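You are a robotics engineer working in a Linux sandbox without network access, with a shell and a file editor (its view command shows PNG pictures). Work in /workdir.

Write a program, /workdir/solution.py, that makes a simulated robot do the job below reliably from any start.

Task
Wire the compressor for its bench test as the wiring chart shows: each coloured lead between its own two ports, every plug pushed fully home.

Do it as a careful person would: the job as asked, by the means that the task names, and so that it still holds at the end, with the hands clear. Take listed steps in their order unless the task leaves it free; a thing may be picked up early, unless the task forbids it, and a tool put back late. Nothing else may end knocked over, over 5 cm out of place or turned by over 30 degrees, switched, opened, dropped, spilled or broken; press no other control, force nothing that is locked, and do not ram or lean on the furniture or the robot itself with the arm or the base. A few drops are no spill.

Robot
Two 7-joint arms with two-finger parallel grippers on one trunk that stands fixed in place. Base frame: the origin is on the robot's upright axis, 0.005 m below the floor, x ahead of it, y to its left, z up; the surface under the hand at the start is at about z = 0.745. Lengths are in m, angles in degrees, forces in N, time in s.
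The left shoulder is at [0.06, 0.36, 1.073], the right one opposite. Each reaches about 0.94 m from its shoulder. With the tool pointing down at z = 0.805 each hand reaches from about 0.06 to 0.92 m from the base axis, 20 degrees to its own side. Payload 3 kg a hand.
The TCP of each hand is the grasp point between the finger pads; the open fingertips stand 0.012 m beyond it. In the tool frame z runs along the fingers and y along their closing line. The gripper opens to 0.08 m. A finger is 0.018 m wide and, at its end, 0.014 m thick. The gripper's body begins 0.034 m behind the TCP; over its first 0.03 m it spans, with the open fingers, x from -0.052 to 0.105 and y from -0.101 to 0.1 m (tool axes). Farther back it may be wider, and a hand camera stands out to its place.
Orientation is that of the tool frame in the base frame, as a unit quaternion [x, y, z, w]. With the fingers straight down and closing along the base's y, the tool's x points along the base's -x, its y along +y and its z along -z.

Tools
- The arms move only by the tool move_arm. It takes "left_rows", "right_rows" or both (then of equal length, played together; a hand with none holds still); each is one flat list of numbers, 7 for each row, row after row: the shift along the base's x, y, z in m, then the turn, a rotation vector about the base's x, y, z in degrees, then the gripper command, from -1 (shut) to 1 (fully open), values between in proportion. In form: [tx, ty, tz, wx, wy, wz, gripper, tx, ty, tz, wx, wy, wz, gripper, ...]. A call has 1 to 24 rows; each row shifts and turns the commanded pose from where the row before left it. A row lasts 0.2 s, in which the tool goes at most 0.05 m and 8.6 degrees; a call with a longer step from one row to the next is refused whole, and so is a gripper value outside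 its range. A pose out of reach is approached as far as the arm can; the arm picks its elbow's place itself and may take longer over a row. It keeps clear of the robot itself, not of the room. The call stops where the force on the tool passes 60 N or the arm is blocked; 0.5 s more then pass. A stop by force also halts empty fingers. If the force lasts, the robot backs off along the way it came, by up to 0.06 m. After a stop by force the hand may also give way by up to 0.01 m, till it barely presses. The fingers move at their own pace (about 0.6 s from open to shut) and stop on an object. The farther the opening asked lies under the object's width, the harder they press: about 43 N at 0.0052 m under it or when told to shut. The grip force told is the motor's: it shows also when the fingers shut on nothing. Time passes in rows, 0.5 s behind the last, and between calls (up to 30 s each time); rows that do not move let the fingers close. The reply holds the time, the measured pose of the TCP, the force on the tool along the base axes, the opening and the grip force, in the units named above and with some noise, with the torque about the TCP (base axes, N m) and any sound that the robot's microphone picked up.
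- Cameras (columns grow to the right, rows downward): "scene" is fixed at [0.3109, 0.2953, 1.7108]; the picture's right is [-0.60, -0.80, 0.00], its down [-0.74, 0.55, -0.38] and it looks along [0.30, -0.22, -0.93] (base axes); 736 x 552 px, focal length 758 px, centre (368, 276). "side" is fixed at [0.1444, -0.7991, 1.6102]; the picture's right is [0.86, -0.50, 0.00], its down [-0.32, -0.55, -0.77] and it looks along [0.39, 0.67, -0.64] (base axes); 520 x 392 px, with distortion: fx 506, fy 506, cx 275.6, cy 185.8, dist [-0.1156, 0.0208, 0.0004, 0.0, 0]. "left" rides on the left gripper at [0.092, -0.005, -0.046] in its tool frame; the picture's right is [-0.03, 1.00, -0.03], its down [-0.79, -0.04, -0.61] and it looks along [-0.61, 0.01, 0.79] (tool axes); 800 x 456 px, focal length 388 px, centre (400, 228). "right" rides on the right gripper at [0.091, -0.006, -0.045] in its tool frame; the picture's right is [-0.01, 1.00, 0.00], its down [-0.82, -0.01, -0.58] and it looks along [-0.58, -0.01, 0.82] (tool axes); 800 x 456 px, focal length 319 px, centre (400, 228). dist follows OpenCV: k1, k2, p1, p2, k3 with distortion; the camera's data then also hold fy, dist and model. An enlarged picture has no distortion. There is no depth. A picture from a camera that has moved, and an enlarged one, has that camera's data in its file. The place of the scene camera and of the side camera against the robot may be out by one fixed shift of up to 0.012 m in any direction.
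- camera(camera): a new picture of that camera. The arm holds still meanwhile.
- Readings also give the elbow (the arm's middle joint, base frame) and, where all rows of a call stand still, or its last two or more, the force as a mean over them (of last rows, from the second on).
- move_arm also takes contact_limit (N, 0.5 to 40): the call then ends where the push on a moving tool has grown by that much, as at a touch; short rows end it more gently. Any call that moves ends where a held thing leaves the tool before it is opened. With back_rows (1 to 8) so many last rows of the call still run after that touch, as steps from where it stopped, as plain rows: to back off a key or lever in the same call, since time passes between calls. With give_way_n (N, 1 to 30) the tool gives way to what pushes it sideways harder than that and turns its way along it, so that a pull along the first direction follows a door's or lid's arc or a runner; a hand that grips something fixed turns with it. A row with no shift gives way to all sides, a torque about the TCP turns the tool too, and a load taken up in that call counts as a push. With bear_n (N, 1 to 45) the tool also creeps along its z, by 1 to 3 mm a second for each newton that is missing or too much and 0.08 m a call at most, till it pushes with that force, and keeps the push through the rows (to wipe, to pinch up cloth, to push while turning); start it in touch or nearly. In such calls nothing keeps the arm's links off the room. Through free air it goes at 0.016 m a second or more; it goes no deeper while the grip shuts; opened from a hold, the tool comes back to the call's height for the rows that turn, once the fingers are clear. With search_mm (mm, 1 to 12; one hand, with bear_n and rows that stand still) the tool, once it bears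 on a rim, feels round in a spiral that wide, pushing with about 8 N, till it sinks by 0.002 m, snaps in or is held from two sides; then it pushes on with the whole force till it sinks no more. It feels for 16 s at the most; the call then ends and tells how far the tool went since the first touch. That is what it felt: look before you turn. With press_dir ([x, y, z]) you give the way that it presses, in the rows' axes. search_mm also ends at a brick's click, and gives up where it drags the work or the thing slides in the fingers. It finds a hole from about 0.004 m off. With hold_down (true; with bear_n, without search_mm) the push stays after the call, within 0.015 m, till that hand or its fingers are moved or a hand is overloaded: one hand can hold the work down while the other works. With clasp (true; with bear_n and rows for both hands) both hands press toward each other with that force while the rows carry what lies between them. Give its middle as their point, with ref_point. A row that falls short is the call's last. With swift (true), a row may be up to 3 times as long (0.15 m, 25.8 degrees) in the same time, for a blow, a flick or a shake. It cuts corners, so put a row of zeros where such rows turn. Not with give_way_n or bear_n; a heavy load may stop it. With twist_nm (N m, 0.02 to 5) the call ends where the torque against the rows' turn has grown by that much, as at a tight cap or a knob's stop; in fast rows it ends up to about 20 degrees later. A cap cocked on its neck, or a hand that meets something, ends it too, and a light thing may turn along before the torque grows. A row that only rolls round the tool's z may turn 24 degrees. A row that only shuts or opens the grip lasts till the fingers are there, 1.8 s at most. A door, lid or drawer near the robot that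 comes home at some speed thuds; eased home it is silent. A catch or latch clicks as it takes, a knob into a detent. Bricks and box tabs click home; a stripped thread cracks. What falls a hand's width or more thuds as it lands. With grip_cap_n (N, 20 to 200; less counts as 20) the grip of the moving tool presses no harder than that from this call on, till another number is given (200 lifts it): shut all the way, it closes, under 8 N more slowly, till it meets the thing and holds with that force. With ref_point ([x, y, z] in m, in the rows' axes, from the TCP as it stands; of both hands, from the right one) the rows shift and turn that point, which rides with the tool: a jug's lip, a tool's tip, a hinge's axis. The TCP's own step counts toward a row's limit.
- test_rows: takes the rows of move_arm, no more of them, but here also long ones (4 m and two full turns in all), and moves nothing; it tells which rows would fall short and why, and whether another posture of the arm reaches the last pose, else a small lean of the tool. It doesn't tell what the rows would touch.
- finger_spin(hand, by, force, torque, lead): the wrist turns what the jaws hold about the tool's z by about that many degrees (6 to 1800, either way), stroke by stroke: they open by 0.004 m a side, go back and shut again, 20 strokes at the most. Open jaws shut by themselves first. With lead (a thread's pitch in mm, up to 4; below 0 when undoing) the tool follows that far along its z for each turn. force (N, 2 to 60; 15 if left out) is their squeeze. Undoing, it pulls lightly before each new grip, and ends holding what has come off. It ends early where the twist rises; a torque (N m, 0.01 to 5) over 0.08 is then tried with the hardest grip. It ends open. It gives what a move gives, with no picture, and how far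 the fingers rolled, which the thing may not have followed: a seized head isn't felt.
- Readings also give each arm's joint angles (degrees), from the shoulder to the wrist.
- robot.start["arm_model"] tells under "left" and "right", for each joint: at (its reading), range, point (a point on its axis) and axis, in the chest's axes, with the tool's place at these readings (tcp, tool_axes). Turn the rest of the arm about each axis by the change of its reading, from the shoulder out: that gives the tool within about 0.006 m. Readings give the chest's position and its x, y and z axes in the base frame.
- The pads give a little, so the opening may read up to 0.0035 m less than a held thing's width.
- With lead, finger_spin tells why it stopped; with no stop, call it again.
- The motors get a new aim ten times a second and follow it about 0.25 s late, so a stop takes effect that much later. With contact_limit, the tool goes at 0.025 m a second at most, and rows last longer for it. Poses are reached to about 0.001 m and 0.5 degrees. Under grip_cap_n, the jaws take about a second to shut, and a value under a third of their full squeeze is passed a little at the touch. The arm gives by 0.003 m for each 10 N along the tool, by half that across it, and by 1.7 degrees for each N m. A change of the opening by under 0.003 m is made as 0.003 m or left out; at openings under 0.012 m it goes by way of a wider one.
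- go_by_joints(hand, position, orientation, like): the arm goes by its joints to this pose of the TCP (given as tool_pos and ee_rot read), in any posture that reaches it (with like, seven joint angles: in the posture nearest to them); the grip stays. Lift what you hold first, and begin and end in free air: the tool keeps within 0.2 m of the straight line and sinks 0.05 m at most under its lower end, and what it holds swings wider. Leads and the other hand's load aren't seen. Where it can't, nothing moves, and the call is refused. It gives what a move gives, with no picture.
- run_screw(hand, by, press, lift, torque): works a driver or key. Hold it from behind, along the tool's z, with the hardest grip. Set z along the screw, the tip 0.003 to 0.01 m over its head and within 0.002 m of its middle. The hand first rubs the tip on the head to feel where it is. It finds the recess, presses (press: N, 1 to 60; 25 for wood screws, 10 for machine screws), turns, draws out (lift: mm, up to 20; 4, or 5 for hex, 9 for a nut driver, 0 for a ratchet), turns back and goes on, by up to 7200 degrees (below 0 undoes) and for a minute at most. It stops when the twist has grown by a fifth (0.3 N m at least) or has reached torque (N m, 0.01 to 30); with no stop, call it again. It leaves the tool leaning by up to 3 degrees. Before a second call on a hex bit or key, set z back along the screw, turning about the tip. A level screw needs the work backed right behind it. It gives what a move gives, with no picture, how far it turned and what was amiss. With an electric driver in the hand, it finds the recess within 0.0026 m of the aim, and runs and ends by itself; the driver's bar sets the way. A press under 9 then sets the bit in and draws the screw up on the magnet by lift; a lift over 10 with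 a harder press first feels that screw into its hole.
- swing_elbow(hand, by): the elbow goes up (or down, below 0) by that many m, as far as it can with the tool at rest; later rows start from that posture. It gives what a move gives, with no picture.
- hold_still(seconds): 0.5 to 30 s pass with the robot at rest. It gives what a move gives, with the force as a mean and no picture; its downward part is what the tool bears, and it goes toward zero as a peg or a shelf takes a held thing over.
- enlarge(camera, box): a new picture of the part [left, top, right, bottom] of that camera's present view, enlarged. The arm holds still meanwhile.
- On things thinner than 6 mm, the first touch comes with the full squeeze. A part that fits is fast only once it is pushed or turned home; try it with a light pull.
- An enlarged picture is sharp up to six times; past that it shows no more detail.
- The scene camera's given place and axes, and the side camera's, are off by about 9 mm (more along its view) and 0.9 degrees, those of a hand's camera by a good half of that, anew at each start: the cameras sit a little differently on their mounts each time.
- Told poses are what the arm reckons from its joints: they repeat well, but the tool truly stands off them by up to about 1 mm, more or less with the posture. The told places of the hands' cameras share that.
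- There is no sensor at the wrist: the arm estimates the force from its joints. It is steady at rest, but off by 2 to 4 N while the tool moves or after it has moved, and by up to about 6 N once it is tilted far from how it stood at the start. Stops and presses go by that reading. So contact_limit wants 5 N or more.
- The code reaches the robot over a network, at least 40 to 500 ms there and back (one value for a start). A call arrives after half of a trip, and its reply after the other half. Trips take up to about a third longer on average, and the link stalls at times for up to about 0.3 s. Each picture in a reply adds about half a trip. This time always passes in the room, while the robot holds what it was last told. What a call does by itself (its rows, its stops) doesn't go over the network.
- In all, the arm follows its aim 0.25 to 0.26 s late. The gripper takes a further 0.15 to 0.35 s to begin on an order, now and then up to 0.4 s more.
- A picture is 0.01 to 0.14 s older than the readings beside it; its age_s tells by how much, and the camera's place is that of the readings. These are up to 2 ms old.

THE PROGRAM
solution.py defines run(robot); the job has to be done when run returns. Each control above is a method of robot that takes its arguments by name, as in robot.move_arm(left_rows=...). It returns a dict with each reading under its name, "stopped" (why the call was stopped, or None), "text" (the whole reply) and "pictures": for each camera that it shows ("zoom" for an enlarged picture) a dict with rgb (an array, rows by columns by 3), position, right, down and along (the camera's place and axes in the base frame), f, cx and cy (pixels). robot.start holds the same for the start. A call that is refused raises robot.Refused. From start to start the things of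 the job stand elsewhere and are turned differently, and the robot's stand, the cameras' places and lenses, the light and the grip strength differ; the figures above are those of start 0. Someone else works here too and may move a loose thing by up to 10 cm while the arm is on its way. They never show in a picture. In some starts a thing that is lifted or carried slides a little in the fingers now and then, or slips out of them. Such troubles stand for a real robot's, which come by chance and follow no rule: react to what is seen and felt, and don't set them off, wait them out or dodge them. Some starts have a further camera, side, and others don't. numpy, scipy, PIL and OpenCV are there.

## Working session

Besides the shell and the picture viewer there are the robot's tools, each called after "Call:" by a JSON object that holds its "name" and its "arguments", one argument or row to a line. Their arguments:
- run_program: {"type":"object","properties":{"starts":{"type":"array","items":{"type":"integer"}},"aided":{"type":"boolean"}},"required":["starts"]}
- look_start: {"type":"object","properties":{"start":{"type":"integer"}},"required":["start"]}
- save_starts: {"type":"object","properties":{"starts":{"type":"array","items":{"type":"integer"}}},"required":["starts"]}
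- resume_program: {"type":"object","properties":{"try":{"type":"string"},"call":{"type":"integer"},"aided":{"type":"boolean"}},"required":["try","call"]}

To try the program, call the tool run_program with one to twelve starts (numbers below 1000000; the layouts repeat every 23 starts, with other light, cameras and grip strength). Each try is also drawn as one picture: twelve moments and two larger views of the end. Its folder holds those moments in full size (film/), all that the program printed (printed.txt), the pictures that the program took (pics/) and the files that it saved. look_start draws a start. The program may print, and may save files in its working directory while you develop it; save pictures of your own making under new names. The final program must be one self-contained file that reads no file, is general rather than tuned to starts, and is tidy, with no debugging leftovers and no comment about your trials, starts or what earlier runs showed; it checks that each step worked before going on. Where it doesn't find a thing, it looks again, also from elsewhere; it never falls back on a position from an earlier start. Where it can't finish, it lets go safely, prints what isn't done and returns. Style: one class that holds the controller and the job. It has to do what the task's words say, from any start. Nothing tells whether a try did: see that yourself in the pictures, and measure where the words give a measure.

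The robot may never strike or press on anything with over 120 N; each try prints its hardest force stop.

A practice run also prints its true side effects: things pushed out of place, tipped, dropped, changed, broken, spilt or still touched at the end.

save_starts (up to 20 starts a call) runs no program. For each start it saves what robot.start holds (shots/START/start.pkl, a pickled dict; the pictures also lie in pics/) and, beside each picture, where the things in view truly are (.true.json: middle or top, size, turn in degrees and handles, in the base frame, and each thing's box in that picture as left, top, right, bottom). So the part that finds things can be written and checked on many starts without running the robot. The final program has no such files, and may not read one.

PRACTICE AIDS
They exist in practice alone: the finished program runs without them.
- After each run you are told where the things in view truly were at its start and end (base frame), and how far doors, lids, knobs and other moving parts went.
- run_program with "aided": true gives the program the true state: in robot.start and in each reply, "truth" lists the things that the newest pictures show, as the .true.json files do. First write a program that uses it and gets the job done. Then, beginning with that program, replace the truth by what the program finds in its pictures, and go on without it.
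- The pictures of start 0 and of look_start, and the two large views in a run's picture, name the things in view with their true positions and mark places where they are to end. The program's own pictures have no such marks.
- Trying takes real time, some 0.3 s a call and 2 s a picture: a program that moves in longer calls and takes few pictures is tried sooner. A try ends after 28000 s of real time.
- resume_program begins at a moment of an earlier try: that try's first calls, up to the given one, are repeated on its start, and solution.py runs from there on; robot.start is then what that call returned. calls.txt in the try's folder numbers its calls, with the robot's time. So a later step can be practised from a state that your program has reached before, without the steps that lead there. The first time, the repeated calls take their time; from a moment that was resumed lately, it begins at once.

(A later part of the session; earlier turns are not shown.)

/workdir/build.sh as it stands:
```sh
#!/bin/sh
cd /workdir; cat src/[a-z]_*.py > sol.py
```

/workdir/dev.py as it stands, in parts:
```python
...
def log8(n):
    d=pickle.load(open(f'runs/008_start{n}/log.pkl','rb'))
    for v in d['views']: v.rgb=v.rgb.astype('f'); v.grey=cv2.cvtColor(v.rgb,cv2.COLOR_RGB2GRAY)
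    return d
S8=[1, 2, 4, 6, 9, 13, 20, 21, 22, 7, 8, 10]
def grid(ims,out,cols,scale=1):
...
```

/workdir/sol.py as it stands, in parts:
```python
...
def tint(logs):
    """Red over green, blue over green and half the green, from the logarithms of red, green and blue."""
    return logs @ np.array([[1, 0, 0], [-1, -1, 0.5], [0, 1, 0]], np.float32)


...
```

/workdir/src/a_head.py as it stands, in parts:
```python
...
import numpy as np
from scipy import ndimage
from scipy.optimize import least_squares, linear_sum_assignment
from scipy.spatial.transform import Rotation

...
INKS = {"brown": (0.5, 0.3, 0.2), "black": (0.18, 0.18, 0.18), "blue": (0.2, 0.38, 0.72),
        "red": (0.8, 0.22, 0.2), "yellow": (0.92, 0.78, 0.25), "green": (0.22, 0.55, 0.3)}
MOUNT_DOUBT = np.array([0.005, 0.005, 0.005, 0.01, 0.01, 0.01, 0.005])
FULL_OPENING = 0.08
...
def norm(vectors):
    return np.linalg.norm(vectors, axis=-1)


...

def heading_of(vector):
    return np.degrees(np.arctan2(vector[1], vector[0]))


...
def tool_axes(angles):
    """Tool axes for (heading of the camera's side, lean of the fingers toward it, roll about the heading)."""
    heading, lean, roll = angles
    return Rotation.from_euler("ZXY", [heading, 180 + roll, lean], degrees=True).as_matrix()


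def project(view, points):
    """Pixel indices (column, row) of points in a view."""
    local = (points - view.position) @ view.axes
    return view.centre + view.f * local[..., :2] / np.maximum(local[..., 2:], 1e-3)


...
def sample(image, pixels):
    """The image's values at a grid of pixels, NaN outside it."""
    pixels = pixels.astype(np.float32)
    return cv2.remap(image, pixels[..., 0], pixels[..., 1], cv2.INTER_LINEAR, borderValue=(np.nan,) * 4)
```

View /workdir/v/a.png

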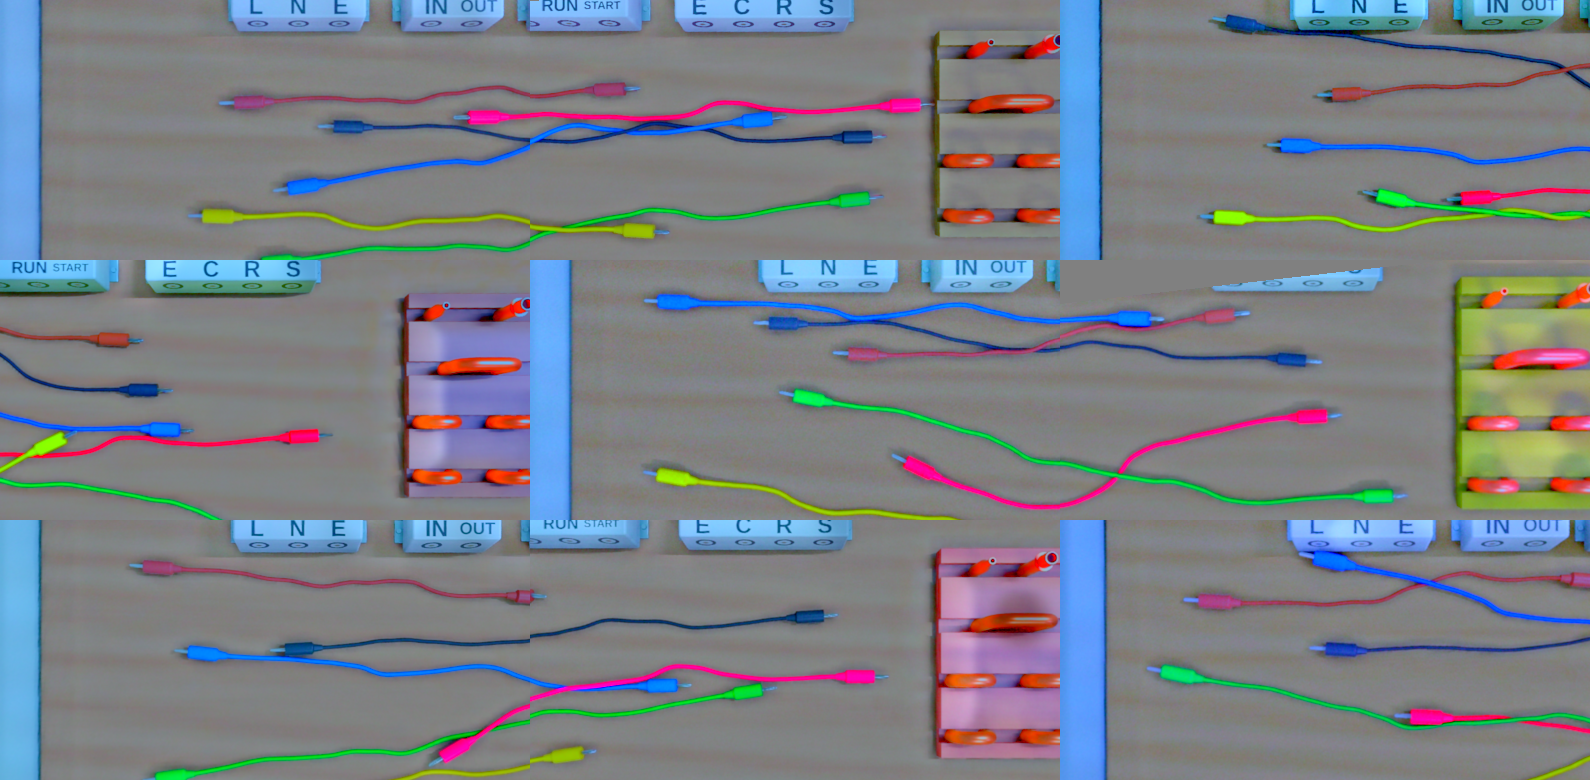

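View /workdir/v/b.png

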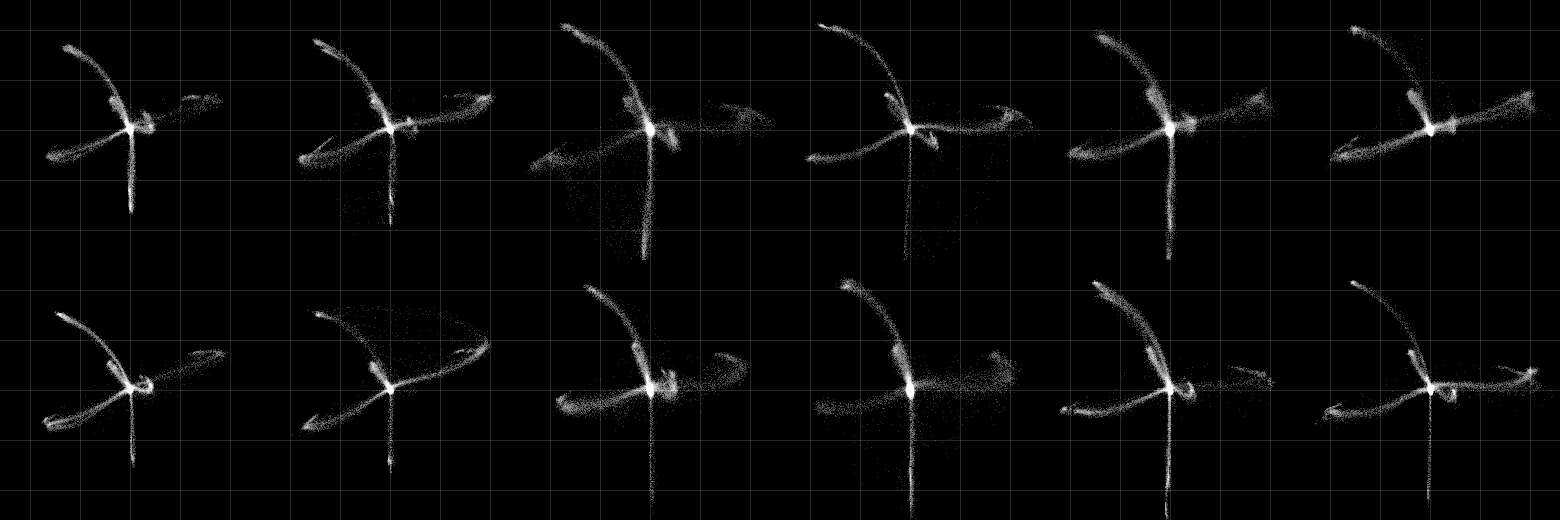

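```bash
cd /workdir && python3 - <<'E'
s=open('/workdir/src/a_head.py').read()
s=s.replace('MOUNT_DOUBT','''TINTS = {"brown": (0.22, -0.02, -0.2), "black": (-0.17, 0.32, -0.4), "blue": (-0.6, 0.85, -0.15),
         "red": (0.75, 0.2, -0.33), "yellow": (0, -0.8, 0.12), "green": (-0.7, -0.2, -0.08),
         "metal": (-0.17, 0.32, 0.05), "copper": (0.55, -0.4, -0.1), "table": (0, 0, 0), "shadow": (0, 0, -0.25)}
LABEL = {name: i for i, name in enumerate([*TINTS, "unseen"])}
CELL = 0.001
MAP_HEIGHT = 0.005
MOUNT_DOUBT''',1)
s=s.replace('from scipy import ndimage','from scipy import ndimage, sparse').replace('from scipy.spatial','from scipy.sparse.csgraph import dijkstra\nfrom scipy.spatial')
s=s.replace('def heading_of','''def spread(place, heading, along, across):
    """Points on the table, given along and across a heading from a place."""
    turned = (along + 1j * across) * np.exp(1j * np.radians(heading))
    return place + np.stack([turned.real, turned.imag], axis=-1)


def heading_of''',1)
open('/workdir/src/a_head.py','w').write(s)
E
cat > src/d_map.py <<'E'


def disc(diameter):
    return cv2.getStructuringElement(cv2.MORPH_ELLIPSE, (diameter, diameter))


def thick(mask, diameter):
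    """The parts of a mask that a disc of so many cells fits into."""
    return cv2.morphologyEx(mask.astype(np.uint8), cv2.MORPH_OPEN, disc(diameter)) > 0


def grown(mask, diameter):
    return cv2.dilate(mask.astype(np.uint8), disc(diameter)) > 0


def cast(view, points):
    """Where raised points appear on a view's map."""
    sight = points - view.position
    return view.position[:2] + sight[..., :2] * (view.position[2] - MAP_HEIGHT) / np.maximum(-sight[..., 2:], 0.005)


def lookup(top, layer, places, order=0):
    """The values of a layer of a map at places on the table."""
    return ndimage.map_coordinates(layer, np.moveaxis((places - top.places[0, 0]) / CELL, -1, 0), order=order,
                                   mode="nearest")


def table_map(view, low, high, ports):
    """The table between two corners as seen from above: each cell's place, tint against the bare table and label."""
    places = np.moveaxis(np.mgrid[low[0]:high[0]:CELL, low[1]:high[1]:CELL], 0, -1)
    x, y = places[..., 0], places[..., 1]
    pixels = project(view, np.dstack([places, np.full_like(x, MAP_HEIGHT)]))
    blur = max(0.6, 0.4 * CELL * view.f / view.position[2])
    tints = tint(np.log(sample(cv2.GaussianBlur(view.rgb, (0, 0), blur), pixels) + 6))
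    beyond_ports = np.maximum(y, ports[-1, 1] - y)
    hidden = (np.isnan(tints[..., 0]) | (x > -0.001) & (beyond_ports < 0.04)).astype(np.uint8)
    for finger in view.fingers:
        cells = (cast(view, finger) - low) / CELL
        cv2.fillConvexPoly(hidden, cv2.convexHull(cells[:, ::-1].astype(np.int32)), 1)
    seen = hidden == 0
    tints[~seen] = 0
    middle = seen & (beyond_ports < 0.15)
    ground = np.median(tints[middle], axis=0) if middle.any() else 0
    for tolerance in (0.13, 0.08):
        bare = (~grown(~seen | (norm((tints - ground)[..., :2]) > tolerance), 3)).astype(np.float32)[..., None]
        sums = cv2.GaussianBlur(np.dstack([tints * bare, bare]), (0, 0), 12)
        ground = (sums[..., :3] + 1e-3 * ground) / (sums[..., 3:] + 1e-3)
    tints = (tints - ground) * seen[..., None]
    known = np.array(list(TINTS.values()), np.float32)
    labels = np.argmax(tints @ known.T - norm(known) ** 2 / 2, axis=2).astype(np.uint8)
    # The blurred rim of a vivid cord passes through the tint of a dull one.
    for vivid, dull in (("red", "brown"), ("blue", "black"), ("blue", "metal")):
        labels[grown(labels == LABEL[vivid], 3) & (labels == LABEL[dull])] = LABEL[vivid]
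    labels[~seen] = LABEL["unseen"]
    return Record(places=places, tints=tints, labels=labels, view=view)


def merge_maps(tops):
    """One map from several of the same area, each cell from the camera most nearly above it."""
    best = np.argmin([norm(top.places - top.view.position[:2]) + 9 * grown(top.labels == LABEL["unseen"], 5)
                      + 9 * (top.labels == LABEL["unseen"]) + 0.002 * i for i, top in enumerate(tops)], axis=0)
    return Record(places=tops[0].places, labels=np.choose(best, [top.labels for top in tops]),
                  tints=np.choose(best[..., None], [top.tints for top in tops]))


def free_area(top, ports):
    """The low and high corner of the free table in front of the ports: up to its edge and to what stands beside it."""
    x, y = top.places[:, 0, 0], top.places[0, :, 1]
    strange = norm(top.tints) > 0.13
    bulky = thick(strange, 35) | grown(thick(top.labels == LABEL["copper"], 5), 25)
    edges = strange & ~grown(thick(top.labels < len(INKS), 3), 9)
    sides = bulky[x > -0.36].any(axis=0) | (edges.sum(axis=0) > 100)
    right = max(y[sides & (y < ports[-1, 1] - 0.06)], default=y[0])
    left = min(y[sides & (y > 0.06)], default=y[-1])
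    front = max(x[(strange[:, (y > right) & (y < left)].mean(axis=1) > 0.6) & (x < -0.36)], default=x[0])
    return np.array([front, right]), np.array([x[-1], left])


def crop(top, low, high):
    """Forgets what a map shows outside two corners."""
    top.labels[np.any((top.places < low + 0.004) | (top.places > high - 0.004), axis=2)] = LABEL["unseen"]


def find_plugs(top, colour):
    """The plugs of a colour on a map, the clearest first: the place to grip each, its pin's heading and a score."""
    own, metal = ((top.labels == LABEL[name]).astype(np.float32) for name in (colour, "metal"))
    bulk, own, metal = (cv2.GaussianBlur(layer, (0, 0), blur) for layer, blur in ((own, 4), (own, 1), (metal, 1)))
    along, across = (grid.ravel() for grid in np.mgrid[-45:14:2, -9:9.1:1.5])
    radius = np.interp(along, [-45, -39, -30, -28, 0, 0.1], [2, 2.5, 5, 6.6, 6.6, -1])
    shape = np.clip(radius - np.abs(across), -0.6, 1)
    pin = (along > 0) & (np.abs(across) < 2)
    along, across = along * 0.001 + GRIP_BACK, across * 0.001
    plugs = []
    for place in top.places[(bulk > 0.55) & (bulk == cv2.dilate(bulk, np.ones((15, 15))))]:
        heading = 0
        for shifts, turns in ((np.arange(-10, 11, 2.5), np.arange(0, 360, 10)), (np.arange(-3, 4), np.arange(-9, 10, 3)),
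                              (np.arange(-3, 4) / 3, np.arange(-3, 4))):
            tries = np.array(list(itertools.product(place[0] + shifts * 0.001, place[1] + shifts * 0.001, heading + turns)))
            points = spread(tries[:, None, :2], tries[:, 2:], along, across)
            scores = lookup(top, own, points, 1) @ shape + lookup(top, metal, points[:, pin], 1).sum(axis=1)
            place, heading = tries[scores.argmax(), :2], tries[scores.argmax(), 2]
        plugs.append(Record(place=place, heading=heading, score=scores.max() / shape[shape > 0].sum()))
    plugs.sort(key=lambda plug: -plug.score)
    return [plug for i, plug in enumerate(plugs)
            if plug.score > 0.5 and all(norm(plug.place - other.place) > 0.012 for other in plugs[:i])]


def trace_cord(top, colour, start, end):
    """The cord's way between two places, in steps of 2 mm; other cords may hide parts of it."""
    own = cv2.GaussianBlur((top.labels == LABEL[colour]).astype(np.float32), (0, 0), 1.2)
    cover = (top.labels < len(INKS)) | (top.labels == LABEL["unseen"])
    toll = (1 / (0.01 + own ** 2 + 0.07 * cover))[::2, ::2]
    places = top.places[::2, ::2].reshape(-1, 2)
    nodes = np.arange(toll.size).reshape(toll.shape)
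    a = np.tile(nodes[:-1, 1:-1].ravel(), 4)
    b = np.concatenate([nodes[:-1, 2:], nodes[1:, :-2], nodes[1:, 1:-1], nodes[1:, 2:]], axis=None)
    graph = sparse.csr_matrix(((toll.flat[a] + toll.flat[b]) * norm(places[a] - places[b]), (a, b)), (toll.size,) * 2)
    first, last = (np.argmin(norm(places - place)) for place in (start, end))
    following = dijkstra(graph, directed=False, indices=last, return_predecessors=True)[1]
    way = [first]
    while way[-1] != last:
        way.append(following[way[-1]])
    way = ndimage.gaussian_filter1d(places[way], 2.5, axis=0, mode="nearest")
    run = np.append(0, np.cumsum(norm(np.diff(way, axis=0))))
    return np.column_stack([np.interp(np.arange(0, run[-1] + 0.002, 0.002), run, part) for part in way.T])
E
sed -i 's/^CELL = 0.001/CELL = 0.001\nGRIP_BACK = 0.019/' src/a_head.py; ./build.sh
cat >> dev.py <<'E'
PAL=np.array([(130,70,30),(0,0,0),(40,80,255),(255,0,0),(255,230,0),(0,170,0),(255,255,255),(255,140,80),(185,185,170),(165,165,150),(110,110,130)],'u1')
def draw(top,plugs=(),paths=()):
    im=np.ascontiguousarray(PAL[top.labels][::-1,::-1]); hi=top.places[-1,-1]
    px=lambda p:tuple(((hi-p)[::-1]*1000).round().astype(int).tolist())
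    from sol import spread
    for w in paths:
        for p in w[::4]: cv2.circle(im,px(p),0,(0,255,255),-1)
    for p in plugs:
        c=spread(p.place,p.heading,np.array([-.011,.019,.034,.019,-.011]),np.array([.009,.009,0,-.009,-.009]))
        cv2.polylines(im,[np.array([px(q) for q in c])],True,(255,0,255),1)
    return im
E
cat > t7.py <<'E'
from dev import *
from sol import *
import time
ims=[];out={}
for n in S8:
    d=log8(n); V=[v for i,v in enumerate(d['views']) if i%3]; P=d['ports']; t=time.time()
    for v in V:
        p=d['poses'][v.hand]
        v.fingers=[p[:3]+np.array([[x,s*(.04+y),z] for x in(-.013,.013) for y,z in((-.002,.015),(.018,.015),(-.002,-.034),(.032,-.034))])@tool_axes(p[3:]).T for s in(1,-1)]
    top=merge_maps([table_map(v,np.array([-.47,P[-1,1]-.2]),np.array([.05,.26]),P) for v in V])
    lo,hi=free_area(top,P); crop(top,lo,hi); t1=time.time()
    pl={c:find_plugs(top,c) for c in INKS}; t2=time.time()
    W=[trace_cord(top,c,p[0].place,p[1].place) for c,p in pl.items() if len(p)>1]
    print(n,lo[0].round(3),(lo[1]-P[-1,1]).round(3),hi[1].round(3),' '.join(c[:3]+':'+','.join('%.2f'%p.score for p in q) for c,q in pl.items()),[len(w)*2 for w in W],'%.1f %.1f %.1f'%(t1-t,t2-t1,time.time()-t2))
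    ims.append(draw(top,sum(pl.values(),[]),W)[:400])
grid(ims[:6],'v/a.png',2,.85); grid(ims[6:],'v/b.png',2,.85)
E
python3 t7.py
```

```text
1 -0.47 -0.107 0.217 bro:0.93,0.93 bla:0.94,0.92 blu:0.97,0.95 red:0.94,0.88 yel:0.94,0.94 gre:0.96,0.94 [364, 516, 468, 426, 426, 586] 0.8 0.8 0.4
2 -0.47 -0.107 0.217 bro:0.93,0.86 bla:0.87,0.85 blu:0.97,0.93 red:0.95,0.94 yel:0.96,0.93 gre:0.95,0.93 [364, 514, 464, 426, 426, 584] 0.8 0.6 0.4
4 -0.47 -0.111 0.216 bro:0.94,0.89 bla:0.87,0.83 blu:0.96,0.96 red:0.95,0.92 yel:0.96,0.96 gre:0.96,0.94 [358, 508, 460, 418, 422, 582] 0.7 0.7 0.4
6 -0.47 -0.108 0.216 bro:0.94,0.89 bla:0.95,0.88 blu:0.94,0.91 red:0.95,0.89 yel:0.97,0.94 gre:0.96,0.91 [362, 516, 466, 424, 424, 584] 0.7 0.6 0.4
9 -0.47 -0.101 0.213 bro:0.98,0.79 bla:0.99,0.97 blu:0.91,0.88 red:0.94,0.93 yel:0.97,0.96 gre:0.99,0.97 [366, 516, 470, 428, 430, 590] 0.8 0.7 0.4
13 -0.47 -0.106 0.218 bro:0.95,0.93 bla:0.97,0.92 blu:0.93,0.92 red:0.94,0.91 yel:0.98,0.95 gre:0.98,0.95 [362, 516, 470, 426, 426, 588] 0.8 0.8 0.4
20 -0.47 -0.1 0.218 bro:0.98,0.90 bla:0.97,0.94 blu:0.92,0.90 red:0.96,0.96 yel:0.96,0.95 gre:0.98,0.98 [362, 516, 468, 424, 426, 584] 0.8 0.9 0.5
21 -0.47 -0.108 0.214 bro:0.96,0.95 bla:0.95,0.94 blu:0.94,0.94 red:0.94,0.94 yel:0.96,0.95 gre:0.97,0.95 [364, 518, 466, 426, 426, 588] 0.8 0.7 0.4
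22 -0.47 -0.11 0.218 bro:0.93,0.77 bla:0.90,0.89 blu:0.95,0.94 red:0.96,0.93 yel:0.93,0.89 gre:0.95,0.92 [366, 516, 464, 426, 426, 588] 0.8 0.6 0.4
7 -0.47 -0.099 0.214 bro:0.98,0.94 bla:0.97,0.97 blu:0.87,0.87 red:0.87,0.87 yel:0.92,0.90 gre:0.95,0.94 [370, 518, 474, 432, 434, 592] 0.7 0.6 0.4
8 -0.47 -0.1 0.215 bro:0.94,0.90 bla:0.94,0.93 blu:0.89,0.89 red:0.91,0.89 yel:0.92,0.87 gre:0.96,0.91 [372, 518, 472, 430, 434, 592] 0.8 0.6 0.4
10 -0.47 -0.1 0.212 bro:0.98,0.92 bla:0.95,0.94 blu:0.91,0.87 red:0.91,0.89 yel:0.95,0.90 gre:0.96,0.93 [370, 518, 470, 428, 428, 586] 0.8 0.7 0.4
```

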